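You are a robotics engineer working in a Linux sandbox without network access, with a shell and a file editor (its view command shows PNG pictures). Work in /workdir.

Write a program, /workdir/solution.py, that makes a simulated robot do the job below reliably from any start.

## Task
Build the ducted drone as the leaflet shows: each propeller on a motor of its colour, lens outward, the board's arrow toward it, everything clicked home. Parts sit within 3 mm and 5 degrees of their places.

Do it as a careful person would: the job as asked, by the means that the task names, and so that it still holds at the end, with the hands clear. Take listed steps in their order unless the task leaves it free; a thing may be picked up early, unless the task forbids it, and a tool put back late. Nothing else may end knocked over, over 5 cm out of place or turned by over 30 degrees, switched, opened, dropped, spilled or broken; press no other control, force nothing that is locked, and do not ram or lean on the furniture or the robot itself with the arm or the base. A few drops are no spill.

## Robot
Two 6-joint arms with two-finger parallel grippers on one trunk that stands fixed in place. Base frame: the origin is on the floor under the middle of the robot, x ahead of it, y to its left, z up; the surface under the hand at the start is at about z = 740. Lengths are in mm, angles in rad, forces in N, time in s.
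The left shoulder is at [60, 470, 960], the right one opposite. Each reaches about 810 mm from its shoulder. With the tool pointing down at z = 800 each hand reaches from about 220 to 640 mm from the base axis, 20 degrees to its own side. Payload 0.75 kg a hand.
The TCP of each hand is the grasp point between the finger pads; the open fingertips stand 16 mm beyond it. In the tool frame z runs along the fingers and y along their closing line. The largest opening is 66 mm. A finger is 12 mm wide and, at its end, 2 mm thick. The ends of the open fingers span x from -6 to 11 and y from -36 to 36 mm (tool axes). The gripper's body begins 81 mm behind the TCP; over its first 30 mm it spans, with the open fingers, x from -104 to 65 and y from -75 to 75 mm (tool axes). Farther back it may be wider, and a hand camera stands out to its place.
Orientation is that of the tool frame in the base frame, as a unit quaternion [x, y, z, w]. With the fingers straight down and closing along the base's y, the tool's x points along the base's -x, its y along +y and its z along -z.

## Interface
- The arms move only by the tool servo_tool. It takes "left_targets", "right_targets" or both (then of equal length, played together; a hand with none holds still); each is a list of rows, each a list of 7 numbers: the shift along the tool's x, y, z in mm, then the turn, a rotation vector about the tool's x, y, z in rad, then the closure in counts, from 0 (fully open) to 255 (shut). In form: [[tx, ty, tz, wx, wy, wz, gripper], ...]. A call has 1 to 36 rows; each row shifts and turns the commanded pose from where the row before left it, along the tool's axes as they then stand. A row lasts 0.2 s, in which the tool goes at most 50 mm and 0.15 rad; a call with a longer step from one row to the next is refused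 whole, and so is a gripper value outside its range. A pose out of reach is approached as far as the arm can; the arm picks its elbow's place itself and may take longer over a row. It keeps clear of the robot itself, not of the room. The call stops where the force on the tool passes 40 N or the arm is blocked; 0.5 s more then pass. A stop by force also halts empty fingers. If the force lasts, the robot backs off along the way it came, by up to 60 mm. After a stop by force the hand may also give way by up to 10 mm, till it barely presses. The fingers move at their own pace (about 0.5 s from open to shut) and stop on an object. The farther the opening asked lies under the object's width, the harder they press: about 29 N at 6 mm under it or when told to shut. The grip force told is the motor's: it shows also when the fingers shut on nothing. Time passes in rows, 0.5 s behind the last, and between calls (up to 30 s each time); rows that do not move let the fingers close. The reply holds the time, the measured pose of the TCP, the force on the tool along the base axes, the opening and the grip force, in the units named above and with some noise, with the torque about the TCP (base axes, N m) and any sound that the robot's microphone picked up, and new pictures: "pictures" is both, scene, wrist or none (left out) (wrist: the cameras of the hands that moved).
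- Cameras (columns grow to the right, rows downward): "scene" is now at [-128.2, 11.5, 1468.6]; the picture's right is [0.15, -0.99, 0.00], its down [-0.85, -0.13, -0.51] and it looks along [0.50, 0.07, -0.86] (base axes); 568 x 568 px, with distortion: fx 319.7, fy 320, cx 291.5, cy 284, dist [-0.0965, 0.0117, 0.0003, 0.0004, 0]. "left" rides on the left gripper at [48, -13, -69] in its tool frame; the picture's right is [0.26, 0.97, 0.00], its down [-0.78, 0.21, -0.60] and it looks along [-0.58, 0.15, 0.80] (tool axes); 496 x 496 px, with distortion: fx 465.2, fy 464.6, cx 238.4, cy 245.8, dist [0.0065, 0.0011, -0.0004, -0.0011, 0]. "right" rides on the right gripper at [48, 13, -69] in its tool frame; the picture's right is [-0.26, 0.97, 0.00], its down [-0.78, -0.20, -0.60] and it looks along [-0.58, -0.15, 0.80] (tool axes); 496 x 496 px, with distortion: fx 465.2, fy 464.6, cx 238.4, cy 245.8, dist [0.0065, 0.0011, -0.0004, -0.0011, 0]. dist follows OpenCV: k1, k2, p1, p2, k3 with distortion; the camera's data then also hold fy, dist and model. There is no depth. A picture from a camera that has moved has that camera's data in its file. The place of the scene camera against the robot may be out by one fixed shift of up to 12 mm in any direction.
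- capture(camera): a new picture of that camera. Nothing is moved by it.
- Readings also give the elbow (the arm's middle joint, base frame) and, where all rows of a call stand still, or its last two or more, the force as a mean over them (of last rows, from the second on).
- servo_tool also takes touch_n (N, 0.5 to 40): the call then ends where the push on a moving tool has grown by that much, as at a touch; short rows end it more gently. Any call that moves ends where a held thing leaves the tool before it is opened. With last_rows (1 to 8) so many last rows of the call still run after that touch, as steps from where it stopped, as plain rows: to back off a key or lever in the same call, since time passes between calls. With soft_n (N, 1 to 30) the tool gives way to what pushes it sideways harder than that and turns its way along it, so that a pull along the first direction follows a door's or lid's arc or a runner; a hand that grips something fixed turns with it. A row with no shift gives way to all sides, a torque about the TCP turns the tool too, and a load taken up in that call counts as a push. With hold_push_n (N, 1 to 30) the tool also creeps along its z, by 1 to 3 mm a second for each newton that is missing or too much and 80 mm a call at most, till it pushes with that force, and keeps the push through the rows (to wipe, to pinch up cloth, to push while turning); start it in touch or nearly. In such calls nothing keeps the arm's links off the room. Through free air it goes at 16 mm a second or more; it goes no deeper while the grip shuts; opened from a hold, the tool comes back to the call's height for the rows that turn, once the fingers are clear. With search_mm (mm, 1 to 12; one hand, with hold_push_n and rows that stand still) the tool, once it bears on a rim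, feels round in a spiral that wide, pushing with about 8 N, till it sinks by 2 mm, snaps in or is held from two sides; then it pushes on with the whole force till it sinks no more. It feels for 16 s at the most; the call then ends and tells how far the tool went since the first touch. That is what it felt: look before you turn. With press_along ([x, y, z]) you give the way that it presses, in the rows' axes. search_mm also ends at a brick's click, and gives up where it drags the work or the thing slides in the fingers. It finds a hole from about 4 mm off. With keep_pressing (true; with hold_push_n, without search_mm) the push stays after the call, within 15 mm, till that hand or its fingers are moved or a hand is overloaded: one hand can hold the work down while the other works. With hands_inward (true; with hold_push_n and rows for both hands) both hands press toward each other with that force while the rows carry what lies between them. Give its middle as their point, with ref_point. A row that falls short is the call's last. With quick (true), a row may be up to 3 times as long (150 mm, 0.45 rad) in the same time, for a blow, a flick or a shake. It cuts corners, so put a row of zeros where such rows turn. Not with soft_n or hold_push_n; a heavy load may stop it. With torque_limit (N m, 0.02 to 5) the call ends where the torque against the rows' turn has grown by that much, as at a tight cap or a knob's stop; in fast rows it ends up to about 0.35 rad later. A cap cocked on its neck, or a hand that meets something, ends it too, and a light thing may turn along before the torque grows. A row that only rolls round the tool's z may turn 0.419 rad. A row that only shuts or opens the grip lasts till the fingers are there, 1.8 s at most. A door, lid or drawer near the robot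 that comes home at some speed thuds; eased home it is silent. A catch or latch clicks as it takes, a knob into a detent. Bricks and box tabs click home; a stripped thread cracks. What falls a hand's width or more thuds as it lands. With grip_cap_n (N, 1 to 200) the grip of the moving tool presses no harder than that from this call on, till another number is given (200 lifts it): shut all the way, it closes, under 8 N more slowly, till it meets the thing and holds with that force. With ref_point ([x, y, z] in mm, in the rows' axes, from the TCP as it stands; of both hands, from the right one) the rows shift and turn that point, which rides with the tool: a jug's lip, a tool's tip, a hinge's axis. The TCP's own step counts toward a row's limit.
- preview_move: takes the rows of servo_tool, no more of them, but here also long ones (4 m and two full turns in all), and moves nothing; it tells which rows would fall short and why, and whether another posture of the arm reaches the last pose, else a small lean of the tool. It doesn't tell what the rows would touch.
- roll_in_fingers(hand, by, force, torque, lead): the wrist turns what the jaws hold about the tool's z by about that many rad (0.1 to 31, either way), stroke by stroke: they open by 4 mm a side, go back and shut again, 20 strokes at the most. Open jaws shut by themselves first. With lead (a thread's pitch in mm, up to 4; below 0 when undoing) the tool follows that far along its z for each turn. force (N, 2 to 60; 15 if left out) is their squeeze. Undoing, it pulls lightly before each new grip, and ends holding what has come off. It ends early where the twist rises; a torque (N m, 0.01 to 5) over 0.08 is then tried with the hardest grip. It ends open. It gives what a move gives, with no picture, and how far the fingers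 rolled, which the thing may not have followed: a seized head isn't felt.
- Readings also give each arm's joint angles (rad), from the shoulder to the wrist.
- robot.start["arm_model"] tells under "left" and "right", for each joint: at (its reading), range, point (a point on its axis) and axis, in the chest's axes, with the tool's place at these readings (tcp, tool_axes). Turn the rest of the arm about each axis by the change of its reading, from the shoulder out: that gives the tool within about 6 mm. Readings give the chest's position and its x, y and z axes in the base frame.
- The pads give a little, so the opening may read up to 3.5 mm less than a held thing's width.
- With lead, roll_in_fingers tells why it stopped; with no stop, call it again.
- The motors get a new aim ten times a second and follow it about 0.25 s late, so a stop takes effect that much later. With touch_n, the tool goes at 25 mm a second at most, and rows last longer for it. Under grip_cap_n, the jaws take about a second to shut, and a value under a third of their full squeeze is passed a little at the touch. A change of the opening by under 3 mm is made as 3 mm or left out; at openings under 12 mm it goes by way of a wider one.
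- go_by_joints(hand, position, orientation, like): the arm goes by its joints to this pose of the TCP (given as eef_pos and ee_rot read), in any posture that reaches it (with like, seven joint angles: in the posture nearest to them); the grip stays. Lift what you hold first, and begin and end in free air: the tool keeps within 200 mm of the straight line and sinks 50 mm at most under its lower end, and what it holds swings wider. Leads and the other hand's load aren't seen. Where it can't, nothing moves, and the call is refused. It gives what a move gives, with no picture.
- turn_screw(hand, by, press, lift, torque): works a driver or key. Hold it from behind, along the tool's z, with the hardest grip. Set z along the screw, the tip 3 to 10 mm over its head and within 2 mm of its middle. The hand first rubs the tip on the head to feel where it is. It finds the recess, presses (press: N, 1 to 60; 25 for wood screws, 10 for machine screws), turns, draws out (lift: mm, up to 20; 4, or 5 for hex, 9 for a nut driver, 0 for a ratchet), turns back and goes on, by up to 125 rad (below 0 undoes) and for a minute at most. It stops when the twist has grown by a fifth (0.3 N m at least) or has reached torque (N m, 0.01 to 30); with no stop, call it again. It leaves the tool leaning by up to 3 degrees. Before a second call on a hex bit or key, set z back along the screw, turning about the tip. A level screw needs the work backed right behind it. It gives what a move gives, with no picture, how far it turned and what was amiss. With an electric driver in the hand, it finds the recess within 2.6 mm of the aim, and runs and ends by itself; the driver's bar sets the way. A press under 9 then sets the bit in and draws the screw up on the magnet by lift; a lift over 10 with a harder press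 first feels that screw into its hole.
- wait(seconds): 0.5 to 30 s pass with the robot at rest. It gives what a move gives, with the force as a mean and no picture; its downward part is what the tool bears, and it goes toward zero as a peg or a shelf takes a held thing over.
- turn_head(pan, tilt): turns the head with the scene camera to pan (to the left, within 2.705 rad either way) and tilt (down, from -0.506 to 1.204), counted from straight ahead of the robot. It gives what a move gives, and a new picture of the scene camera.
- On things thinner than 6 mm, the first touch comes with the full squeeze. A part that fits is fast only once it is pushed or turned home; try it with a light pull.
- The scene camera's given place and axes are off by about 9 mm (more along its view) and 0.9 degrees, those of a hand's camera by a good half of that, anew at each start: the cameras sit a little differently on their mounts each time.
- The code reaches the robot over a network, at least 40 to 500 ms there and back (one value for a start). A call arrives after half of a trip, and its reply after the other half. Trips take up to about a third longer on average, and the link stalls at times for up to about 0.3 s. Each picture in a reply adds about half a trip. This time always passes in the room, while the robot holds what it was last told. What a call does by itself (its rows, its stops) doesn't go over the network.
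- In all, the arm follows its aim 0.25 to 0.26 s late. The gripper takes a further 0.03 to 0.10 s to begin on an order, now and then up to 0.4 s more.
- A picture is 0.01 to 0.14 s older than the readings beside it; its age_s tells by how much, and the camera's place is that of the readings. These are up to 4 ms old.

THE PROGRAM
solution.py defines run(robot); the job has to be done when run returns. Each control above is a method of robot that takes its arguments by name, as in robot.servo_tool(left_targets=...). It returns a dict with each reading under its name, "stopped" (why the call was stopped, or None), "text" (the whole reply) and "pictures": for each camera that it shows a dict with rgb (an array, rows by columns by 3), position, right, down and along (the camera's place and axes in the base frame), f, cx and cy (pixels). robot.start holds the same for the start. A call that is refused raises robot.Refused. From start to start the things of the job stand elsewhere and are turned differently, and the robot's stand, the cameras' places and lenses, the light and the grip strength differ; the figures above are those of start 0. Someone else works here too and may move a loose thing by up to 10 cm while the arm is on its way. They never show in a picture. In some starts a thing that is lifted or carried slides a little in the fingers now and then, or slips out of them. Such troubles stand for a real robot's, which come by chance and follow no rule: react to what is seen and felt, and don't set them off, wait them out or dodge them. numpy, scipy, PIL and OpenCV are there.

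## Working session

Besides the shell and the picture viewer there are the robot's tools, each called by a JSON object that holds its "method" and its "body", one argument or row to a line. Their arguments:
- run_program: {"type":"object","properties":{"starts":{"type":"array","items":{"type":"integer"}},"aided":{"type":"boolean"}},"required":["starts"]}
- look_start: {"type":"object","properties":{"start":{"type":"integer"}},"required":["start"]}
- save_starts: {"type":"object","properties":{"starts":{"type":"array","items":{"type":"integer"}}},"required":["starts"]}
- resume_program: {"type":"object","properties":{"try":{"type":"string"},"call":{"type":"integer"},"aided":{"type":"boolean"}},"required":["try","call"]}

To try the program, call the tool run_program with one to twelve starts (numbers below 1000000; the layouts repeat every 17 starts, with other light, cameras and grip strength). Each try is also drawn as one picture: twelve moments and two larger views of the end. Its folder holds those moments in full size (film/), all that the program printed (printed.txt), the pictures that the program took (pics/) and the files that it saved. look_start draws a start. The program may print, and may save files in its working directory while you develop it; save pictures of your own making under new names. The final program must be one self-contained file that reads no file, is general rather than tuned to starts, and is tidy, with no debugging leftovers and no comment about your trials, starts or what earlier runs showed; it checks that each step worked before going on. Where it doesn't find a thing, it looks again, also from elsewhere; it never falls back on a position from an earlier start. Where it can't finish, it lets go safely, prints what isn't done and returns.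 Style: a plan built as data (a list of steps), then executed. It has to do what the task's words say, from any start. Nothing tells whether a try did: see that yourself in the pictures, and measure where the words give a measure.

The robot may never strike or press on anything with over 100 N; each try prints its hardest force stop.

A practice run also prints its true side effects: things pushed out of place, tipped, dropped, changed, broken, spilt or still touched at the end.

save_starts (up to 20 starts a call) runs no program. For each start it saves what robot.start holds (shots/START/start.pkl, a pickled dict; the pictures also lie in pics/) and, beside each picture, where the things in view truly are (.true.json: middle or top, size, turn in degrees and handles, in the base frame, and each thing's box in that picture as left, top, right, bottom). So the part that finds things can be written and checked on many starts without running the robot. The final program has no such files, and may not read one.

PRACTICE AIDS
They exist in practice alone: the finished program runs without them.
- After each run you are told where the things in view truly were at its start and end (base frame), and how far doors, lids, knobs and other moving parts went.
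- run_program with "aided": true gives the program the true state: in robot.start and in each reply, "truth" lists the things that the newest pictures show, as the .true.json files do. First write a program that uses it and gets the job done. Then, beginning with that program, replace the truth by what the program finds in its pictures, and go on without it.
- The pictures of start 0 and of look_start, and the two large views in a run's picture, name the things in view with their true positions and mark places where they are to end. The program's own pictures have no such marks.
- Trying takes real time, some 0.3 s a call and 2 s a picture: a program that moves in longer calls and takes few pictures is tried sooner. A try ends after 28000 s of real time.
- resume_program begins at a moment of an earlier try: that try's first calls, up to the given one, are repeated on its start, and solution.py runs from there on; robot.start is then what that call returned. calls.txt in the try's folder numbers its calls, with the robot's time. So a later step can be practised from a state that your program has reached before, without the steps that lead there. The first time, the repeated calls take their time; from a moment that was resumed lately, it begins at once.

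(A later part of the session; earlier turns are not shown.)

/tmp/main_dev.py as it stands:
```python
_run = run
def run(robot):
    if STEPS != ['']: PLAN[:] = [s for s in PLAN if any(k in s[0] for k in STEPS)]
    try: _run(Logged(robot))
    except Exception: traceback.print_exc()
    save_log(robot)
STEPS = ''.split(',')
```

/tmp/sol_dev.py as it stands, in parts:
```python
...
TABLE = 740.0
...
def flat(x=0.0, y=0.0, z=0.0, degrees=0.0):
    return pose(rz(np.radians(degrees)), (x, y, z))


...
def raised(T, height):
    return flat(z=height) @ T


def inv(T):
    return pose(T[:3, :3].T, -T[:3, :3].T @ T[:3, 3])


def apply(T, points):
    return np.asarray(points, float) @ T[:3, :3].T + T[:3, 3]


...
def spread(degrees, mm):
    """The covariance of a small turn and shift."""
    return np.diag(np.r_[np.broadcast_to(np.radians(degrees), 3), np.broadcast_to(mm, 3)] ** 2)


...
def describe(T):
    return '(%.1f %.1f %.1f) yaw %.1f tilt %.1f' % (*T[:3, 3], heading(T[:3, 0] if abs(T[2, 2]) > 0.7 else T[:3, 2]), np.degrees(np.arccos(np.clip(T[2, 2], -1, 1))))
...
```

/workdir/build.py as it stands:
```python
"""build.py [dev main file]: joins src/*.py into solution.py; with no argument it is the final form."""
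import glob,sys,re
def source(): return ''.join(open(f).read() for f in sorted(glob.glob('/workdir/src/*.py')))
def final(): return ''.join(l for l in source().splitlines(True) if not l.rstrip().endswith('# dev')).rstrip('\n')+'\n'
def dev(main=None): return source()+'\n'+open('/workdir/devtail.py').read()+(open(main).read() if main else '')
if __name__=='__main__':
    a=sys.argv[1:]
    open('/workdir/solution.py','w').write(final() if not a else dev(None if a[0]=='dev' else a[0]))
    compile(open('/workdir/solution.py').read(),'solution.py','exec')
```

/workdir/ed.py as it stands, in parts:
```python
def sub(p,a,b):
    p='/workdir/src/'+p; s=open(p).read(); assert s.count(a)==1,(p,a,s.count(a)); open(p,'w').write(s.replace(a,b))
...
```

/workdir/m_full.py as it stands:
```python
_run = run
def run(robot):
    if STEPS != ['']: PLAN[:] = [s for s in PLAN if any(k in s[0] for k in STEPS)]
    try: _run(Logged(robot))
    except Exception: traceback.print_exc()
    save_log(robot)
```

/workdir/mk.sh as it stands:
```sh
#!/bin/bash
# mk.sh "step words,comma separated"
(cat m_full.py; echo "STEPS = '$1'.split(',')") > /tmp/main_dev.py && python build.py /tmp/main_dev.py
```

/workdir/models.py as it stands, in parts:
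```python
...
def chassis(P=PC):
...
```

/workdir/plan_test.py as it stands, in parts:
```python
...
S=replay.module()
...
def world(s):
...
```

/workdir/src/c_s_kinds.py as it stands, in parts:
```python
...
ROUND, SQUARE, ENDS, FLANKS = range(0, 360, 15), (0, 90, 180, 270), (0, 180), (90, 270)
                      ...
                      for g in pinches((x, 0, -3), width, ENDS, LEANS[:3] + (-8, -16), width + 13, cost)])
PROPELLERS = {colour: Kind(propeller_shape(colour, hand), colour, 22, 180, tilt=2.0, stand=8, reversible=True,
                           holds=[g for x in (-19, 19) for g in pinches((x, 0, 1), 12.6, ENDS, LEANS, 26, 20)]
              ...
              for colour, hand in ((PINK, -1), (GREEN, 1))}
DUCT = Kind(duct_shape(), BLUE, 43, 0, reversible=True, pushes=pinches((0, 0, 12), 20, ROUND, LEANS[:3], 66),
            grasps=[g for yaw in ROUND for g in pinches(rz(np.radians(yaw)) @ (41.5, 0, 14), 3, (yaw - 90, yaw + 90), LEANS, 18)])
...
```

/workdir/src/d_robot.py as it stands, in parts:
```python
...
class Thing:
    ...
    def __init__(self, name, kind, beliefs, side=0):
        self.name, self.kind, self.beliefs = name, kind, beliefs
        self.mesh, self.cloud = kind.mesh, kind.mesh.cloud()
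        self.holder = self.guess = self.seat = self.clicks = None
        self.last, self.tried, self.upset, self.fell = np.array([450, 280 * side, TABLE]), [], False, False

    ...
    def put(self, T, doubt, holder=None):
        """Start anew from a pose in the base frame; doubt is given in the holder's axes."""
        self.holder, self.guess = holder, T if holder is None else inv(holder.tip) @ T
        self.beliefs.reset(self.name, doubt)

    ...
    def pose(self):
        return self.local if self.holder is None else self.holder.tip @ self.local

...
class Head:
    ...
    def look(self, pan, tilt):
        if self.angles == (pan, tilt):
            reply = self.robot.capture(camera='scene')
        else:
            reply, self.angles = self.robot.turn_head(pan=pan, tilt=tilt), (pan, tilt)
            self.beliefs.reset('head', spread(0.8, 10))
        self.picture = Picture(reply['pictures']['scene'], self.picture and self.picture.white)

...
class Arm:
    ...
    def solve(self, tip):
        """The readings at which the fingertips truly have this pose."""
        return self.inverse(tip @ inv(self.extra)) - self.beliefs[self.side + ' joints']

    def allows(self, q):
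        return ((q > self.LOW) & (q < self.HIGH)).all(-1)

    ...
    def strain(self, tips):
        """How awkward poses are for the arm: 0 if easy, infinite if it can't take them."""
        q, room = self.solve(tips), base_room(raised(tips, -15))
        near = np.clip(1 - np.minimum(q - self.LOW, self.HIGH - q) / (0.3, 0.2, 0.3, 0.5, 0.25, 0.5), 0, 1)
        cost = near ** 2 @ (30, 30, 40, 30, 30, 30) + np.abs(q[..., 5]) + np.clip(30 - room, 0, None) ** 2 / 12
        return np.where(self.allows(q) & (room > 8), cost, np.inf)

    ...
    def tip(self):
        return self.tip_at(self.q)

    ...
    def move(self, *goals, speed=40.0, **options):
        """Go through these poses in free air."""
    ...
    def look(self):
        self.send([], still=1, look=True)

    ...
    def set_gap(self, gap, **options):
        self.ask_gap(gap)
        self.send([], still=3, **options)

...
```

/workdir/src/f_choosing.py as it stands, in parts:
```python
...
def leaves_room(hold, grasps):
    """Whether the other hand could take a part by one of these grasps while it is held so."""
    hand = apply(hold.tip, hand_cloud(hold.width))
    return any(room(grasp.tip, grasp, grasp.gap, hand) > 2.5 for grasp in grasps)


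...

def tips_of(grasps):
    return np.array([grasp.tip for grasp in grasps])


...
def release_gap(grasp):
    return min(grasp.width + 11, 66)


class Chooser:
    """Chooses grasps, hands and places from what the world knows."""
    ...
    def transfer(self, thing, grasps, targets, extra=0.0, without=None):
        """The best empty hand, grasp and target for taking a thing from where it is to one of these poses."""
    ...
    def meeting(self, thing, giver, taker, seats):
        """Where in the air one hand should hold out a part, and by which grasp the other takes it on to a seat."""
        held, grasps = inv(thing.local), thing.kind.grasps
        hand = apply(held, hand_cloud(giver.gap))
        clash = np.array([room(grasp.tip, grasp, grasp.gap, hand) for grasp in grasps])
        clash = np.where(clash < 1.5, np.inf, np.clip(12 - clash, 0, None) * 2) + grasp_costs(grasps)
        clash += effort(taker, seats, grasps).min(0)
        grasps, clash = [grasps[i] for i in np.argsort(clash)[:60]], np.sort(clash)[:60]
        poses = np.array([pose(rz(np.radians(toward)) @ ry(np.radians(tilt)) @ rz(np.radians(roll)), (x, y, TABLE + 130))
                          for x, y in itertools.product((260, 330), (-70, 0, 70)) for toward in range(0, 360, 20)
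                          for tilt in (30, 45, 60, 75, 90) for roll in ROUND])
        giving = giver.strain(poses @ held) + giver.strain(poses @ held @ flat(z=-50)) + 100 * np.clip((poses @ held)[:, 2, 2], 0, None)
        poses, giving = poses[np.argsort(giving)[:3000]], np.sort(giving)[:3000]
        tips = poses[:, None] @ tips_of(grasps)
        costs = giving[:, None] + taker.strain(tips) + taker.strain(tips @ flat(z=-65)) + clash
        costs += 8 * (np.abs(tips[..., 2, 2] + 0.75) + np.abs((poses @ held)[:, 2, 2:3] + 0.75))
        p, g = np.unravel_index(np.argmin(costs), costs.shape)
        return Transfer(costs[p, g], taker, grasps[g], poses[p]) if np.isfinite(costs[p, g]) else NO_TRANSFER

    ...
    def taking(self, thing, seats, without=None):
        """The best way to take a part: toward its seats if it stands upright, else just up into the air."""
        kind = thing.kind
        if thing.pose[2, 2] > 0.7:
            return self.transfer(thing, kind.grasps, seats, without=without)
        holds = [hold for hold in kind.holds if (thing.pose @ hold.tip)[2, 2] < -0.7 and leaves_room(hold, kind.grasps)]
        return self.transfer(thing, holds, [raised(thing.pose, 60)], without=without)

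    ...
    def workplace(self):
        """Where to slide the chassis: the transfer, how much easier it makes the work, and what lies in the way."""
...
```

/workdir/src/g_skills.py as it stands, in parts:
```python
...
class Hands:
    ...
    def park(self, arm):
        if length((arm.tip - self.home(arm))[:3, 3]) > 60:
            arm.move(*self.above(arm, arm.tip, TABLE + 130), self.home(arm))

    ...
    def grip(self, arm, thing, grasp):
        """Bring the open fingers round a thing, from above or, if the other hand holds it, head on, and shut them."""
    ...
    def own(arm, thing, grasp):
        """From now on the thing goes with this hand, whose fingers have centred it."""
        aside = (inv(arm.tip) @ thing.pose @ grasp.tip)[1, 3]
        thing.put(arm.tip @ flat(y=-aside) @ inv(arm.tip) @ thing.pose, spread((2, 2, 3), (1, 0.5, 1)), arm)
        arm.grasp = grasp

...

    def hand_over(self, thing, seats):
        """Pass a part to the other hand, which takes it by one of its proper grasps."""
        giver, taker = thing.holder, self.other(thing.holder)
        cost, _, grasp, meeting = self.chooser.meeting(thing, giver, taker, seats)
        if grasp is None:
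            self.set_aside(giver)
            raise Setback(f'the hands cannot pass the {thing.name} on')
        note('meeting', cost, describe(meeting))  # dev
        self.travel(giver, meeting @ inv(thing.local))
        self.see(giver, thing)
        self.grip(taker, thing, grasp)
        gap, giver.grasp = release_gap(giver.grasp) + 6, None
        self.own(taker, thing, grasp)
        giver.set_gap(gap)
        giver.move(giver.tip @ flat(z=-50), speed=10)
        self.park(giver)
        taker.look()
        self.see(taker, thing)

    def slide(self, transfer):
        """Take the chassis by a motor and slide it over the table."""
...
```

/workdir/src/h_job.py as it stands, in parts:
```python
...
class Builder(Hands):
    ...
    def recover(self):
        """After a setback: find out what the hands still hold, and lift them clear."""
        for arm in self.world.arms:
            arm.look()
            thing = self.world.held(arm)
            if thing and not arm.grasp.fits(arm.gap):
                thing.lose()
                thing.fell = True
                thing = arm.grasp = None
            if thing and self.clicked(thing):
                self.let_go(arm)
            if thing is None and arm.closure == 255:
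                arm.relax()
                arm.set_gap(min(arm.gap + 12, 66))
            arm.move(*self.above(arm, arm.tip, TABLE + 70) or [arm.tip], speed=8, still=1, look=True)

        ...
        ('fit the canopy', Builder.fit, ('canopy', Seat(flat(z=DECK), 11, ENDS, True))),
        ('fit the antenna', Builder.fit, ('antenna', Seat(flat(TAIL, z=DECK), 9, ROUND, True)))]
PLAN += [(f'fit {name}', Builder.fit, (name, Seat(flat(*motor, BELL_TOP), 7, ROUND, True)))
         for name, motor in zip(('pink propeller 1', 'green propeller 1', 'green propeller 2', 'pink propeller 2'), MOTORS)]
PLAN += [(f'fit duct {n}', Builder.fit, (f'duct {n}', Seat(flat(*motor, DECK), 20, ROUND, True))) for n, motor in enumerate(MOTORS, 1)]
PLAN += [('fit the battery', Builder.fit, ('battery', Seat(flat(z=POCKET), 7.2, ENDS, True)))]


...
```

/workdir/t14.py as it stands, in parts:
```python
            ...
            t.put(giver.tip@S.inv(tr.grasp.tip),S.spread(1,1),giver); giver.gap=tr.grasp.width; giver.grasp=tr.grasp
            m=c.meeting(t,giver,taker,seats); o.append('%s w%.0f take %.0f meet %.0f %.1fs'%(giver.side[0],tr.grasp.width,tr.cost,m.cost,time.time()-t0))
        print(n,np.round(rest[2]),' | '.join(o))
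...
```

```bash
cd /workdir && cat > e1.py <<'EOF'
from ed import *
sub('f_choosing.py','''def tips_of(grasps):''','''def stooping(tips):
    """The cost of the body or the wrist of a hand at these poses being as low as the things on the table."""
    corners = [(x, y, z, 1) for x in (-107, 64) for y in (-75, 75) for z in (-97, -130)] + [(0, 0, -290, 1)]
    heights = tips[..., 2, :] @ np.transpose(corners) - TABLE
    free = np.minimum(heights[..., :-1].min(-1), heights[..., -1] - 70)
    return np.where(free < 70, np.inf, np.clip(100 - free, 0, None) / 3)


def tips_of(grasps):''')
sub('f_choosing.py','''(x, y, TABLE + 130))
                          for x, y in itertools.product((260, 330), (-70, 0, 70)) for toward in range(0, 360, 20)
                          for tilt in (30, 45, 60, 75, 90) for roll in ROUND])
        giving = giver.strain(poses @ held) + giver.strain(poses @ held @ flat(z=-50)) + 100 * np.clip((poses @ held)[:, 2, 2], 0, None)
        poses, giving = poses[np.argsort(giving)[:3000]], np.sort(giving)[:3000]
        tips = poses[:, None] @ tips_of(grasps)
        costs = giving[:, None] + taker.strain(tips) + taker.strain(tips @ flat(z=-65)) + clash
        costs += 8 * (np.abs(tips[..., 2, 2] + 0.75) + np.abs((poses @ held)[:, 2, 2:3] + 0.75))
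''','''place)
                          for place in itertools.product((260, 330), (-70, 0, 70), (TABLE + 130, TABLE + 190))
                          for toward in range(0, 360, 20) for tilt in (30, 45, 60, 75, 90) for roll in ROUND])

        def reaching(arm, tips):
            return arm.strain(tips) + arm.strain(tips @ flat(z=-65)) + stooping(tips) + 8 * np.abs(tips[..., 2, 2] + 0.75)

        giving = reaching(giver, poses @ held) + (poses[:, 2, 3] - TABLE) / 10
        poses, giving = poses[np.argsort(giving)[:4000]], np.sort(giving)[:4000]
        costs = giving[:, None] + reaching(taker, poses[:, None] @ tips_of(grasps)) + clash
''')
sub('g_skills.py','''        self.grip(taker, thing, grasp)
        gap, giver.grasp = release_gap(giver.grasp) + 6, None
        self.own(taker, thing, grasp)
        giver.set_gap(gap)
        giver.move(giver.tip @ flat(z=-50), speed=10)
        self.park(giver)
        taker.look()
''','''        try:
            self.grip(taker, thing, grasp)
        except Setback:
            self.withdraw(taker, grasp.gap)
            raise
        gap, giver.grasp = release_gap(giver.grasp) + 6, None
        self.own(taker, thing, grasp)
        self.withdraw(giver, gap)
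        taker.look()
''')
sub('g_skills.py','''    def hand_over(self, thing, seats):''','''    def withdraw(self, arm, gap):
        """Open the fingers and back them away from the other hand."""
        arm.set_gap(max(gap, arm.gap))
        way = [arm.tip @ flat(z=-distance) for distance in (50, 35, 20)]
        arm.move(next((tip for tip in way if arm.allows(arm.solve(tip))), arm.tip), speed=10)
        self.park(arm)

    def hand_over(self, thing, seats):''')
sub('h_job.py','''                thing.fell = True
''','')
sub('d_robot.py','''self.last, self.tried, self.upset, self.fell = np.array([450, 280 * side, TABLE]), [], False, False''','''self.last, self.tried, self.upset = np.array([450, 280 * side, TABLE]), [], False''')
sub('c_s_kinds.py','tilt=2.0, stand=8, reversible=True,','tilt=2.0, stand=8,')
sub('c_s_kinds.py','BLUE, 43, 0, reversible=True,','BLUE, 43, 0,')
sub('h_job.py','''True)))]




def run''','''True)))]


def run''')
EOF
python e1.py && cat > t17.py <<'EOF'
import replay,pickle,glob,numpy as np,time
from plan_test import *
w=world(0); c=S.Chooser(w); C=c.workplace()[0].target; w.chassis.put(C,S.spread(1,1))
t=w.things['antenna']; seats=C@np.array([S.flat(-56,0,7,d) for d in S.ROUND])
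for xy in (400,-250),(520,-330),(330,-350):
  for yaw in range(0,360,60):
    t0=time.time(); T=S.flat(*xy,0,yaw)@S.pose(t.kind.rests[0]); T[2,3]=745-S.apply(T,t.mesh.points)[:,2].min(); t.put(T,S.spread(1,1))
    tr=c.transfer(t,[h for h in t.kind.holds if (t.pose@h.tip)[2,2]<-.7 and S.leaves_room(h,t.kind.grasps)],[S.raised(t.pose,60)],without=None) if 0 else c.taking(t,seats)
    if not tr.arm: print('none'); continue
    giver=tr.arm; taker=w.left if giver is w.right else w.right
    t.put(giver.tip@S.inv(tr.grasp.tip),S.spread(1,1),giver); giver.gap=tr.grasp.width; giver.grasp=tr.grasp
    m=c.meeting(t,giver,taker,seats)
    g=m.target@S.inv(t.local); k=m.target@m.grasp.tip
    print(xy,yaw,'take %.0f meet %.0f'%(tr.cost,m.cost),S.describe(m.target),'tool z %.2f %.2f'%(g[2,2],k[2,2]),'stoop',S.stooping(g),S.stooping(k),'%.1fs'%(time.time()-t0))
EOF
python t17.py
```

```text
(400, -250) 0 take 2 meet 18 (330.0 70.0 870.0) yaw 39.2 tilt 45.0 tool z -0.68 -0.71 stoop 0.0 0.0 2.3s
(400, -250) 60 take 0 meet 18 (330.0 70.0 870.0) yaw 60.0 tilt 45.0 tool z -0.68 -0.71 stoop 0.0 0.0 2.2s
(400, -250) 120 take 45 meet 18 (330.0 -70.0 870.0) yaw 160.0 tilt 60.0 tool z -0.67 -0.50 stoop 0.0 0.0 2.3s
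(400, -250) 180 take 22 meet 16 (330.0 -70.0 870.0) yaw 159.2 tilt 45.0 tool z -0.68 -0.71 stoop 0.0 0.0 2.3s
(400, -250) 240 take 54 meet 18 (330.0 -70.0 870.0) yaw 160.0 tilt 60.0 tool z -0.67 -0.50 stoop 0.0 0.0 2.4s
(400, -250) 300 take 4 meet 17 (330.0 -70.0 870.0) yaw 100.8 tilt 45.0 tool z -0.61 -0.71 stoop 0.0 0.0 2.2s
(520, -330) 0 take 0 meet 18 (330.0 70.0 870.0) yaw 20.8 tilt 45.0 tool z -0.68 -0.71 stoop 0.0 0.0 2.2s
(520, -330) 60 take 23 meet 18 (330.0 70.0 870.0) yaw 5.3 tilt 45.0 tool z -0.68 -0.71 stoop 0.0 0.0 2.4s
(520, -330) 120 take 26 meet 17 (330.0 -70.0 870.0) yaw 180.0 tilt 60.0 tool z -0.76 -0.50 stoop 0.0 0.0 2.2s
(520, -330) 180 take 0 meet 17 (330.0 -70.0 870.0) yaw 119.2 tilt 45.0 tool z -0.61 -0.71 stoop 0.0 0.0 2.1s
(520, -330) 240 take 1 meet 17 (330.0 -70.0 870.0) yaw 85.3 tilt 45.0 tool z -0.61 -0.71 stoop 0.0 0.0 2.1s
(520, -330) 300 take 3 meet 18 (330.0 70.0 870.0) yaw 20.8 tilt 45.0 tool z -0.68 -0.71 stoop 0.0 0.0 2.2s
(330, -350) 0 take 1 meet 18 (330.0 70.0 870.0) yaw 39.2 tilt 45.0 tool z -0.68 -0.71 stoop 0.0 0.0 2.2s
(330, -350) 60 take 2 meet 18 (330.0 70.0 870.0) yaw 39.2 tilt 45.0 tool z -0.68 -0.71 stoop 0.0 0.0 2.1s
(330, -350) 120 take 4 meet 17 (330.0 -70.0 870.0) yaw 85.3 tilt 45.0 tool z -0.61 -0.71 stoop 0.0 0.0 2.2s
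(330, -350) 180 take 2 meet 17 (330.0 -70.0 870.0) yaw 85.3 tilt 45.0 tool z -0.61 -0.71 stoop 0.0 0.0 2.2s
(330, -350) 240 take 2 meet 17 (330.0 -70.0 870.0) yaw 119.2 tilt 45.0 tool z -0.61 -0.71 stoop 0.0 0.0 2.1s
(330, -350) 300 take 4 meet 18 (330.0 70.0 870.0) yaw 39.2 tilt 45.0 tool z -0.68 -0.71 stoop 0.0 0.0 2.2s
```

```bash
cd /workdir && ./mk.sh "" && export OMP_NUM_THREADS=1 && (nohup python bench.py canopy,antenna,camera,battery,board,propeller 0 > v/bench0.txt 2>&1 &) ; sleep 1; echo started
```

```text
started
```

{"method": "run_program", "body": {
  "starts": [35,43,48,49,36,38,40,42]
}}

```text
start 35: the program ran to its end; ended at 753 s after 341 calls; force stops 0; side effects: none; picture: runs/020_start35/film.png
truly, at the start (base frame, mm): ducted drone chassis middle [432.0, 104.0, 753.0], turned -92.0 degrees; flight board middle [416.0, -102.0, 756.0], turned -98.0 degrees; duct middle [335.0, 424.0, 757.0], turned -92.0 degrees; small green propeller middle [300.0, -95.0, 758.0], turned -98.0 degrees; duct middle [446.0, 413.0, 757.0], turned 167.0 degrees; small pink propeller middle [347.0, -102.0, 758.0], turned -98.0 degrees; duct middle [335.0, 286.0, 757.0], turned 173.0 degrees; small pink propeller middle [285.0, -198.0, 758.0], turned -98.0 degrees; duct middle [448.0, 301.0, 757.0], turned -92.0 degrees; small green propeller middle [333.0, -205.0, 758.0], turned -98.0 degrees; nose camera middle [410.0, -188.0, 758.0], turned 128.0 degrees; tail antenna middle [388.0, -32.0, 748.0], turned 101.0 degrees; canopy middle [481.0, -162.0, 758.0], turned -6.0 degrees; clip-in battery middle [499.0, -244.0, 757.0], turned 88.0 degrees; small parts tray middle [403.0, -163.0, 749.0], turned -98.0 degrees; duct tray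 middle [392.0, 363.0, 745.0], turned -92.0 degrees
truly, at the end (base frame, mm): ducted drone chassis middle [328.0, 104.0, 753.0], turned -45.0 degrees; duct middle [406.0, 92.0, 759.0], turned -119.0 degrees; small green propeller middle [406.0, 92.0, 764.0], turned -45.0 degrees; duct middle [340.0, 25.0, 759.0], turned 107.0 degrees; small pink propeller middle [340.0, 25.0, 764.0], turned -136.0 degrees; duct middle [316.0, 182.0, 759.0], turned -159.0 degrees; small pink propeller middle [316.0, 182.0, 764.0], turned 1.0 degrees; duct middle [250.0, 116.0, 759.0], turned 120.0 degrees; small green propeller middle [250.0, 116.0, 764.0], turned 121.0 degrees; nose camera middle [285.0, 61.0, 760.0], turned -45.0 degrees; tail antenna middle [368.0, 143.0, 775.0], turned 5.0 degrees; canopy middle [328.0, 104.0, 760.0], turned -46.0 degrees; clip-in battery middle [328.0, 104.0, 779.0], turned 135.0 degrees; duct tray middle [392.0, 362.0, 745.0], turned -92.0 degrees; small parts tray middle [404.0, -161.0, 749.0], turned -99.0 degrees
42 Setback on the way to fit the nose camera: the nose camera is not where it was
The drone is built.

start 43: the program ran to its end; ended at 913 s after 341 calls; force stops 0; side effects: none; picture: runs/020_start43/film.png
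truly, at the start (base frame, mm): ducted drone chassis middle [502.0, 79.0, 753.0], turned -88.0 degrees; flight board middle [441.0, -151.0, 756.0], turned -78.0 degrees; duct middle [394.0, 421.0, 757.0], turned -101.0 degrees; small green propeller middle [330.0, -184.0, 758.0], turned -78.0 degrees; duct middle [509.0, 398.0, 757.0], turned -101.0 degrees; small pink propeller middle [377.0, -174.0, 758.0], turned -78.0 degrees; duct middle [371.0, 305.0, 757.0], turned -101.0 degrees; small pink propeller middle [351.0, -286.0, 758.0], turned -78.0 degrees; duct middle [487.0, 282.0, 757.0], turned -101.0 degrees; small green propeller middle [398.0, -276.0, 758.0], turned -78.0 degrees; nose camera middle [501.0, -230.0, 758.0], turned 27.0 degrees; tail antenna middle [523.0, -281.0, 753.0], turned 1.0 degrees; canopy middle [500.0, -132.0, 758.0], turned 12.0 degrees; clip-in battery middle [612.0, -80.0, 752.0], turned -17.0 degrees; small parts tray middle [450.0, -212.0, 749.0], turned -78.0 degrees; duct tray middle [440.0, 351.0, 745.0], turned -101.0 degrees
truly, at the end (base frame, mm): ducted drone chassis middle [322.0, 1.0, 753.0], turned -88.0 degrees; duct middle [273.0, 63.0, 759.0], turned -25.0 degrees; small green propeller middle [370.0, -62.0, 764.0], turned -133.0 degrees; duct middle [367.0, 66.0, 759.0], turned -141.0 degrees; small pink propeller middle [277.0, -65.0, 764.0], turned -120.0 degrees; duct middle [370.0, -62.0, 759.0], turned 160.0 degrees; small pink propeller middle [367.0, 66.0, 764.0], turned -119.0 degrees; duct middle [277.0, -65.0, 759.0], turned 1.0 degrees; small green propeller middle [273.0, 63.0, 764.0], turned -118.0 degrees; nose camera middle [261.0, -1.0, 760.0], turned -89.0 degrees; tail antenna middle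 [378.0, 2.0, 775.0], turned -42.0 degrees; canopy middle [322.0, 0.0, 760.0], turned -88.0 degrees; clip-in battery middle [322.0, 0.0, 778.0], turned -89.0 degrees; duct tray middle [440.0, 351.0, 745.0], turned -101.0 degrees; small parts tray middle [450.0, -213.0, 749.0], turned -78.0 degrees
The drone is built.

start 48: the program ran to its end; ended at 861 s after 329 calls; force stops 0; side effects: none; picture: runs/020_start48/film.png
truly, at the start (base frame, mm): ducted drone chassis middle [481.0, -10.0, 753.0], turned -99.0 degrees; flight board middle [454.0, -200.0, 756.0], turned -90.0 degrees; duct middle [387.0, 328.0, 757.0], turned -87.0 degrees; small green propeller middle [338.0, -210.0, 758.0], turned -90.0 degrees; duct middle [505.0, 333.0, 757.0], turned -87.0 degrees; small pink propeller middle [386.0, -210.0, 758.0], turned -90.0 degrees; duct middle [372.0, 209.0, 757.0], turned -117.0 degrees; small pink propeller middle [338.0, -314.0, 758.0], turned -90.0 degrees; duct middle [510.0, 216.0, 757.0], turned -87.0 degrees; small green propeller middle [386.0, -314.0, 758.0], turned -90.0 degrees; nose camera middle [282.0, -271.0, 753.0], turned -144.0 degrees; tail antenna middle [474.0, -387.0, 748.0], turned -111.0 degrees; canopy middle [541.0, -290.0, 758.0], turned -37.0 degrees; clip-in battery middle [711.0, -300.0, 752.0], turned 111.0 degrees; small parts tray middle [450.0, -262.0, 749.0], turned -90.0 degrees; duct tray middle [448.0, 272.0, 745.0], turned -87.0 degrees
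truly, at the end (base frame, mm): ducted drone chassis middle [330.0, 2.0, 753.0], turned -85.0 degrees; duct middle [382.0, -58.0, 759.0], turned -171.0 degrees; small green propeller middle [382.0, -58.0, 764.0], turned -129.0 degrees; duct middle [288.0, -66.0, 759.0], turned 151.0 degrees; small pink propeller middle [288.0, -66.0, 764.0], turned -120.0 degrees; duct middle [372.0, 69.0, 759.0], turned 167.0 degrees; small pink propeller middle [372.0, 69.0, 764.0], turned -132.0 degrees; duct middle [278.0, 62.0, 759.0], turned 9.0 degrees; small green propeller middle [278.0, 62.0, 764.0], turned -130.0 degrees; nose camera middle [269.0, -3.0, 760.0], turned -85.0 degrees; tail antenna middle [386.0, 6.0, 775.0], turned 111.0 degrees; canopy middle [330.0, 2.0, 760.0], turned -85.0 degrees; clip-in battery middle [330.0, 2.0, 779.0], turned 95.0 degrees; small parts tray middle [449.0, -262.0, 749.0], turned -90.0 degrees; duct tray middle [448.0, 272.0, 745.0], turned -87.0 degrees
The drone is built.

start 49: the program ran to its end; ended at 818 s after 367 calls; force stops 0; side effects: none; picture: runs/020_start49/film.png
truly, at the start (base frame, mm): ducted drone chassis middle [516.0, 13.0, 753.0], turned 163.0 degrees; flight board middle [445.0, -198.0, 756.0], turned -88.0 degrees; duct middle [392.0, 411.0, 757.0], turned -94.0 degrees; small green propeller middle [330.0, -213.0, 758.0], turned -88.0 degrees; duct middle [509.0, 403.0, 757.0], turned -94.0 degrees; small pink propeller middle [378.0, -211.0, 758.0], turned -88.0 degrees; duct middle [384.0, 293.0, 757.0], turned -94.0 degrees; small pink propeller middle [334.0, -317.0, 758.0], turned -88.0 degrees; duct middle [501.0, 285.0, 757.0], turned -94.0 degrees; small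 green propeller middle [382.0, -315.0, 758.0], turned -88.0 degrees; nose camera middle [444.0, -264.0, 758.0], turned -88.0 degrees; tail antenna middle [454.0, -302.0, 753.0], turned 11.0 degrees; canopy middle [651.0, -228.0, 753.0], turned -167.0 degrees; clip-in battery middle [528.0, -263.0, 757.0], turned 129.0 degrees; small parts tray middle [444.0, -260.0, 749.0], turned -88.0 degrees; duct tray middle [446.0, 348.0, 745.0], turned -94.0 degrees
truly, at the end (base frame, mm): ducted drone chassis middle [351.0, -19.0, 753.0], turned 116.0 degrees; duct middle [281.0, 18.0, 759.0], turned 100.0 degrees; small green propeller middle [281.0, 18.0, 764.0], turned -123.0 degrees; duct middle [365.0, 59.0, 759.0], turned -144.0 degrees; small pink propeller middle [365.0, 59.0, 764.0], turned -124.0 degrees; duct middle [338.0, -97.0, 759.0], turned 174.0 degrees; small pink propeller middle [338.0, -97.0, 764.0], turned -125.0 degrees; duct middle [422.0, -55.0, 759.0], turned -146.0 degrees; small green propeller middle [422.0, -55.0, 764.0], turned -138.0 degrees; nose camera middle [406.0, 8.0, 760.0], turned 116.0 degrees; tail antenna middle [301.0, -44.0, 775.0], turned -13.0 degrees; canopy middle [351.0, -19.0, 760.0], turned 116.0 degrees; clip-in battery middle [351.0, -19.0, 778.0], turned 117.0 degrees; duct tray middle [446.0, 348.0, 745.0], turned -94.0 degrees; small parts tray middle [443.0, -260.0, 749.0], turned -88.0 degrees
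The drone is built.

start 36: the program ran to its end; ended at 892 s after 320 calls; force stops 0; side effects: none; picture: runs/020_start36/film.png
truly, at the start (base frame, mm): ducted drone chassis middle [426.0, 55.0, 753.0], turned -81.0 degrees; flight board middle [403.0, -160.0, 756.0], turned -93.0 degrees; duct middle [338.0, 419.0, 757.0], turned -95.0 degrees; small green propeller middle [287.0, -164.0, 758.0], turned -93.0 degrees; duct middle [455.0, 408.0, 757.0], turned -95.0 degrees; small pink propeller middle [335.0, -166.0, 758.0], turned -93.0 degrees; duct middle [311.0, 300.0, 757.0], turned -118.0 degrees; small pink propeller middle [282.0, -268.0, 758.0], turned -93.0 degrees; duct middle [445.0, 291.0, 757.0], turned -95.0 degrees; small green propeller middle [330.0, -270.0, 758.0], turned -93.0 degrees; nose camera middle [454.0, -275.0, 758.0], turned -175.0 degrees; tail antenna middle [348.0, -90.0, 748.0], turned -87.0 degrees; canopy middle [498.0, -164.0, 758.0], turned -135.0 degrees; clip-in battery middle [571.0, -285.0, 752.0], turned -55.0 degrees; small parts tray middle [396.0, -221.0, 749.0], turned -93.0 degrees; duct tray middle [392.0, 355.0, 745.0], turned -95.0 degrees
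truly, at the end (base frame, mm): ducted drone chassis middle [313.0, 32.0, 753.0], turned -83.0 degrees; duct middle [368.0, -26.0, 759.0], turned 105.0 degrees; small green propeller middle [368.0, -26.0, 764.0], turned -127.0 degrees; duct middle [274.0, -38.0, 759.0], turned -26.0 degrees; small pink propeller middle [274.0, -38.0, 764.0], turned -114.0 degrees; duct middle [351.0, 101.0, 759.0], turned 169.0 degrees; small pink propeller middle [351.0, 101.0, 764.0], turned 36.0 degrees; duct middle [258.0, 89.0, 759.0], turned 4.0 degrees; small green propeller middle [258.0, 89.0, 764.0], turned -51.0 degrees; nose camera middle [253.0, 24.0, 760.0], turned -82.0 degrees; tail antenna middle [368.0, 39.0, 775.0], turned 147.0 degrees; canopy middle [313.0, 32.0, 760.0], turned -83.0 degrees; clip-in battery middle [313.0, 32.0, 779.0], turned -82.0 degrees; duct tray middle [392.0, 355.0, 745.0], turned -95.0 degrees; small parts tray middle [396.0, -221.0, 749.0], turned -93.0 degrees
The drone is built.

start 38: the program ran to its end; ended at 1045 s after 345 calls; force stops 0; side effects: none; picture: runs/020_start38/film.png
truly, at the start (base frame, mm): ducted drone chassis middle [519.0, -21.0, 753.0], turned 26.0 degrees; flight board middle [441.0, -230.0, 756.0], turned -91.0 degrees; duct middle [361.0, 316.0, 757.0], turned 38.0 degrees; small green propeller middle [325.0, -238.0, 758.0], turned -91.0 degrees; duct middle [495.0, 318.0, 757.0], turned -89.0 degrees; small pink propeller middle [373.0, -239.0, 758.0], turned -91.0 degrees; duct middle [380.0, 197.0, 757.0], turned -89.0 degrees; small pink propeller middle [324.0, -342.0, 758.0], turned -91.0 degrees; duct middle [498.0, 200.0, 757.0], turned -89.0 degrees; small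 green propeller middle [372.0, -343.0, 758.0], turned -91.0 degrees; nose camera middle [478.0, -295.0, 758.0], turned -31.0 degrees; tail antenna middle [382.0, -411.0, 752.0], turned -72.0 degrees; canopy middle [641.0, -245.0, 753.0], turned -173.0 degrees; clip-in battery middle [529.0, -276.0, 757.0], turned -1.0 degrees; small parts tray middle [436.0, -291.0, 749.0], turned -91.0 degrees; duct tray middle [437.0, 257.0, 745.0], turned -89.0 degrees
truly, at the end (base frame, mm): ducted drone chassis middle [340.0, -7.0, 753.0], turned -4.0 degrees; duct middle [407.0, 35.0, 759.0], turned -73.0 degrees; small green propeller middle [407.0, 35.0, 764.0], turned -124.0 degrees; duct middle [401.0, -58.0, 759.0], turned 98.0 degrees; small pink propeller middle [279.0, 44.0, 764.0], turned -110.0 degrees; duct middle [279.0, 44.0, 759.0], turned -17.0 degrees; small pink propeller middle [401.0, -58.0, 764.0], turned -125.0 degrees; duct middle [273.0, -50.0, 759.0], turned 150.0 degrees; small green propeller middle [273.0, -50.0, 764.0], turned -124.0 degrees; nose camera middle [336.0, -68.0, 760.0], turned -3.0 degrees; tail antenna middle [344.0, 49.0, 775.0], turned 149.0 degrees; canopy middle [340.0, -7.0, 760.0], turned 176.0 degrees; clip-in battery middle [340.0, -7.0, 778.0], turned -4.0 degrees; small parts tray middle [436.0, -292.0, 749.0], turned -91.0 degrees; duct tray middle [437.0, 257.0, 745.0], turned -89.0 degrees
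The drone is built.

start 40: the program ran to its end; ended at 893 s after 335 calls; force stops 0; side effects: none; picture: runs/020_start40/film.png
truly, at the start (base frame, mm): ducted drone chassis middle [479.0, 36.0, 753.0], turned 2.0 degrees; flight board middle [437.0, -189.0, 756.0], turned -88.0 degrees; duct middle [383.0, 373.0, 757.0], turned -86.0 degrees; small green propeller middle [322.0, -202.0, 758.0], turned -88.0 degrees; duct middle [501.0, 381.0, 757.0], turned -86.0 degrees; small pink propeller middle [370.0, -201.0, 758.0], turned -88.0 degrees; duct middle [391.0, 256.0, 757.0], turned -86.0 degrees; small pink propeller middle [325.0, -306.0, 758.0], turned -88.0 degrees; duct middle [509.0, 263.0, 757.0], turned -86.0 degrees; small green propeller middle [373.0, -305.0, 758.0], turned -88.0 degrees; nose camera middle [457.0, -274.0, 758.0], turned 180.0 degrees; tail antenna middle [289.0, -329.0, 753.0], turned -179.0 degrees; canopy middle [518.0, -201.0, 758.0], turned -88.0 degrees; clip-in battery middle [548.0, -273.0, 757.0], turned 35.0 degrees; small parts tray middle [435.0, -251.0, 749.0], turned -88.0 degrees; duct tray middle [446.0, 318.0, 745.0], turned -86.0 degrees
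truly, at the end (base frame, mm): ducted drone chassis middle [339.0, -8.0, 753.0], turned 2.0 degrees; duct middle [402.0, 40.0, 759.0], turned 169.0 degrees; small green propeller middle [402.0, 40.0, 764.0], turned -133.0 degrees; duct middle [405.0, -54.0, 759.0], turned 105.0 degrees; small pink propeller middle [405.0, -54.0, 764.0], turned -134.0 degrees; duct middle [274.0, 37.0, 759.0], turned -10.0 degrees; small pink propeller middle [274.0, 37.0, 764.0], turned -119.0 degrees; duct middle [277.0, -57.0, 759.0], turned 156.0 degrees; small green propeller middle [277.0, -57.0, 764.0], turned -118.0 degrees; nose camera middle [341.0, -69.0, 760.0], turned 2.0 degrees; tail antenna middle [338.0, 48.0, 775.0], turned 130.0 degrees; canopy middle [340.0, -8.0, 760.0], turned 2.0 degrees; clip-in battery middle [339.0, -8.0, 778.0], turned -178.0 degrees; duct tray middle [446.0, 318.0, 745.0], turned -86.0 degrees; small parts tray middle [434.0, -252.0, 749.0], turned -88.0 degrees
11 Setback on the way to slide the chassis within easy reach: the chassis is not where it was
The drone is built.

start 42: the program ran to its end; ended at 846 s after 329 calls; force stops 0; side effects: none; picture: runs/020_start42/film.png
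truly, at the start (base frame, mm): ducted drone chassis middle [516.0, 8.0, 753.0], turned -17.0 degrees; flight board middle [454.0, -200.0, 756.0], turned -90.0 degrees; duct middle [361.0, 354.0, 757.0], turned 97.0 degrees; small green propeller middle [338.0, -210.0, 758.0], turned -90.0 degrees; duct middle [497.0, 366.0, 757.0], turned -86.0 degrees; small pink propeller middle [386.0, -210.0, 758.0], turned -90.0 degrees; duct middle [388.0, 240.0, 757.0], turned -86.0 degrees; small pink propeller middle [338.0, -314.0, 758.0], turned -90.0 degrees; duct middle [506.0, 249.0, 757.0], turned -86.0 degrees; small green propeller middle [386.0, -314.0, 758.0], turned -90.0 degrees; nose camera middle [295.0, -353.0, 754.0], turned 99.0 degrees; tail antenna middle [363.0, -388.0, 748.0], turned -94.0 degrees; canopy middle [666.0, -198.0, 753.0], turned 151.0 degrees; clip-in battery middle [522.0, -317.0, 757.0], turned -68.0 degrees; duct tray middle [443.0, 303.0, 745.0], turned -86.0 degrees; small parts tray middle [450.0, -262.0, 749.0], turned -90.0 degrees
truly, at the end (base frame, mm): ducted drone chassis middle [350.0, -10.0, 753.0], turned -19.0 degrees; duct middle [426.0, 14.0, 759.0], turned -29.0 degrees; small green propeller middle [426.0, 14.0, 764.0], turned -139.0 degrees; duct middle [396.0, -75.0, 759.0], turned 86.0 degrees; small pink propeller middle [305.0, 55.0, 764.0], turned -124.0 degrees; duct middle [305.0, 55.0, 759.0], turned -114.0 degrees; small pink propeller middle [396.0, -75.0, 764.0], turned -141.0 degrees; duct middle [275.0, -34.0, 759.0], turned 150.0 degrees; small green propeller middle [275.0, -34.0, 764.0], turned -123.0 degrees; nose camera middle [331.0, -67.0, 760.0], turned -19.0 degrees; tail antenna middle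 [369.0, 43.0, 775.0], turned -59.0 degrees; canopy middle [351.0, -10.0, 760.0], turned 162.0 degrees; clip-in battery middle [351.0, -10.0, 778.0], turned -19.0 degrees; duct tray middle [443.0, 303.0, 745.0], turned -86.0 degrees; small parts tray middle [450.0, -262.0, 749.0], turned -90.0 degrees
The drone is built.
```

```bash
cd /workdir; cat heard.py; python heard.py runs/020_start* 2>&1 | tail -20; cat v/bench0.txt; cat st1.py; python st1.py 20
```

```text
import pickle,sys
for run in sys.argv[1:]:
    L=pickle.load(open('/workdir/runs/%s/log.pkl'%run,'rb'))['calls']
    print(run,[(i+1,r['heard']) for i,(n,k,r) in enumerate(L) if not isinstance(r,str) and r.get('heard')])
Traceback (most recent call last):
  File "/workdir/heard.py", line 3, in <module>
    L=pickle.load(open('/workdir/runs/%s/log.pkl'%run,'rb'))['calls']
                  ~~~~^^^^^^^^^^^^^^^^^^^^^^^^^^^^^^^^^^^^^
FileNotFoundError: [Errno 2] No such file or directory: '/workdir/runs/runs/020_start35/log.pkl'
016_start18 423 battery missed dist 133
016_start18 452 battery missed dist 135
016_start24 67 pink propeller 1 d 11 up 1 yaw 1 dist 326
016_start32 16 flight board d 9 up 0 yaw 1 dist 281
016_start32 72 canopy d 5 up 180 yaw 0 dist 217
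016_start32 98 canopy d 3 up 179 yaw 1 dist 195
016_start32 108 canopy d 4 up 179 yaw 1 dist 194
016_start32 118 canopy d 4 up 179 yaw 1 dist 194
battery {'ok': 27, 'sec': 31.199999999999996, 'missed': 2}
flight board {'ok': 32, 'sec': 25.499999999999996, 'WRONG': 1}
nose camera {'ok': 27, 'sec': 20.8}
canopy {'ok': 28, 'sec': 82.00000000000001, 'WRONG': 4}
antenna {'ok': 24, 'sec': 14.300000000000004}
pink propeller {'ok': 55, 'sec': 50.099999999999994, 'WRONG': 1}
green propeller {'ok': 50, 'sec': 45.099999999999994}
import glob,re,sys,collections
rows=[]
for f in sorted(glob.glob('runs/01[2346789]_*/notes.txt')+glob.glob('runs/02*/notes.txt')):
    if len(sys.argv)>1 and f[5:8]<sys.argv[1]: continue
    cur=None; tilt=None
    for l in open(f):
        m=re.search(r'STEP (.*) time',l)
        if m: cur=dict(run=f.split('/')[1],step=m.group(1),went=[],lean=None,sb=[]); rows.append(cur); continue
        if cur is None: continue
        m=re.search(r'fingers share.*tilt ([\d.]+)',l)
        if m: tilt=180-float(m.group(1))
        if re.search(r'^\s*\d+ grip',l): cur['lean']=tilt
        m=re.search(r'went to ([\d.]+)',l)
        if m: cur['went'].append(float(m.group(1)))
        if 'SETBACK' in l: cur['sb'].append(l.split('SETBACK')[1].strip()[:50])
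ent={'board':11,'camera':5.2,'canopy':11,'antenna':9,'propeller':7,'duct':20,'battery':7.2}
for k,e in ent.items():
    print(k)
    d=collections.defaultdict(list)
    for r in rows:
        if k in r['step'] and r['went'] and r['lean'] is not None:
            d[int(round(r['lean']/8))*8].append(sum(abs(w-e-8)<.01 for w in r['went']))
    for lean in sorted(d): print('   ',lean,len(d[lean]),dict(collections.Counter(d[lean])))
c=collections.Counter(s for r in rows for s in set(r['sb']))
for s,n in c.most_common(): print(n,s)
board
camera
canopy
antenna
propeller
duct
battery
```

View /workdir/runs/020_start35/film.png

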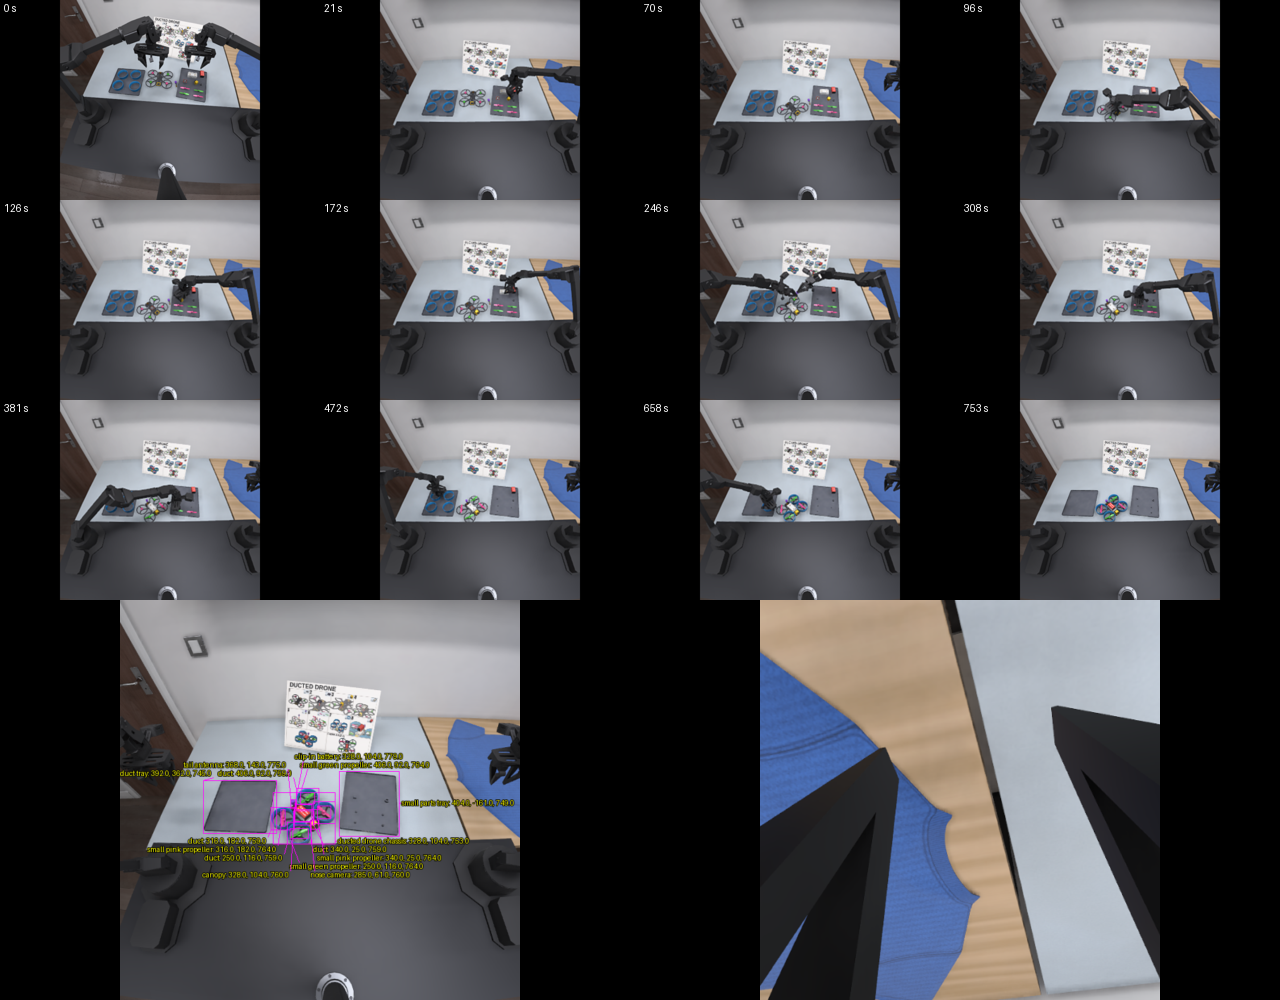

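```bash
cd /workdir && python heard.py $(ls runs | grep ^020_) | sed "s/a snap//g; s/'//g" | cut -c1-400; python st1.py 020; grep -h "checked" runs/020_*/notes.txt | wc -l; for r in runs/020_*; do grep "checked" $r/notes.txt | tail -1; done
```

```text
020_start35 [(61, snap), (84, snap), (121, snap), (144, snap), (160, snap), (183, snap), (206, snap), (235, snap), (262, snap), (290, snap), (315, snap), (337, snap)]
020_start36 [(49, snap), (65, snap), (99, snap), (117, snap), (133, snap), (153, snap), (174, snap), (209, snap), (238, snap), (270, snap), (298, snap), (316, snap)]
020_start38 [(58, snap), (90, snap), (121, snap), (138, snap), (154, snap), (176, snap), (192, snap), (232, snap), (262, snap), (291, snap), (321, snap), (341, snap)]
020_start40 [(67, snap), (81, snap), (115, snap), (142, snap), (160, snap), (176, snap), (197, snap), (228, snap), (259, snap), (287, snap), (315, snap), (331, snap)]
020_start42 [(51, snap), (74, snap), (104, snap), (126, snap), (146, snap), (164, snap), (192, snap), (219, snap), (247, snap), (278, snap), (310, snap), (325, snap)]
020_start43 [(67, snap), (86, snap), (119, snap), (139, snap), (157, snap), (175, snap), (196, snap), (227, snap), (255, snap), (289, snap), (315, snap), (337, snap)]
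020_start48 [(57, snap), (74, snap), (105, snap), (127, snap), (143, snap), (163, snap), (181, snap), (212, snap), (236, snap), (267, snap), (296, snap), (323, snap)]
020_start49 [(58, snap), (98, snap), (127, snap), (146, snap), (171, snap), (187, snap), (208, snap), (239, snap), (269, snap), (305, snap), (343, snap), (363, snap)]
board
    0 7 {1: 7}
    24 1 {1: 1}
camera
    0 6 {1: 6}
    16 1 {1: 1}
    24 1 {1: 1}
canopy
    0 6 {1: 6}
    24 1 {1: 1}
    32 1 {1: 1}
antenna
    48 4 {1: 4}
    56 2 {1: 2}
    64 2 {1: 2}
propeller
    0 19 {1: 19}
    8 3 {1: 3}
    16 7 {1: 7}
    24 2 {1: 2}
    40 1 {1: 1}
duct
    0 16 {1: 16}
    8 11 {1: 11}
    16 5 {1: 5}
battery
    0 5 {1: 5}
    24 1 {1: 1}
    32 1 {1: 1}
    40 1 {1: 1}
1 the nose camera is not where it was
1 the chassis is not where it was
104
340   checked [ 0.24 -0.94 -0.16  0.39 -0.11  1.89]
319   checked [-0.05  1.38  0.2   0.29 -0.11 -0.29]
344   checked [-0.41  0.68 -0.33  0.09 -0.38  0.02]
334   checked [ 0.46 -0.13 -0.14 -0.17  0.24 -0.53]
328   checked [ 0.15 -0.61 -0.06  0.85 -0.18 -1.2 ]
340   checked [ 0.81  0.38 -0.51  0.14 -0.34  0.28]
328   checked again [ 1.13 -0.89  0.2   0.18 -0.15  0.71]
366   checked [ 0.83 -0.29  0.23  0.58 -0.18 -0.48]
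```

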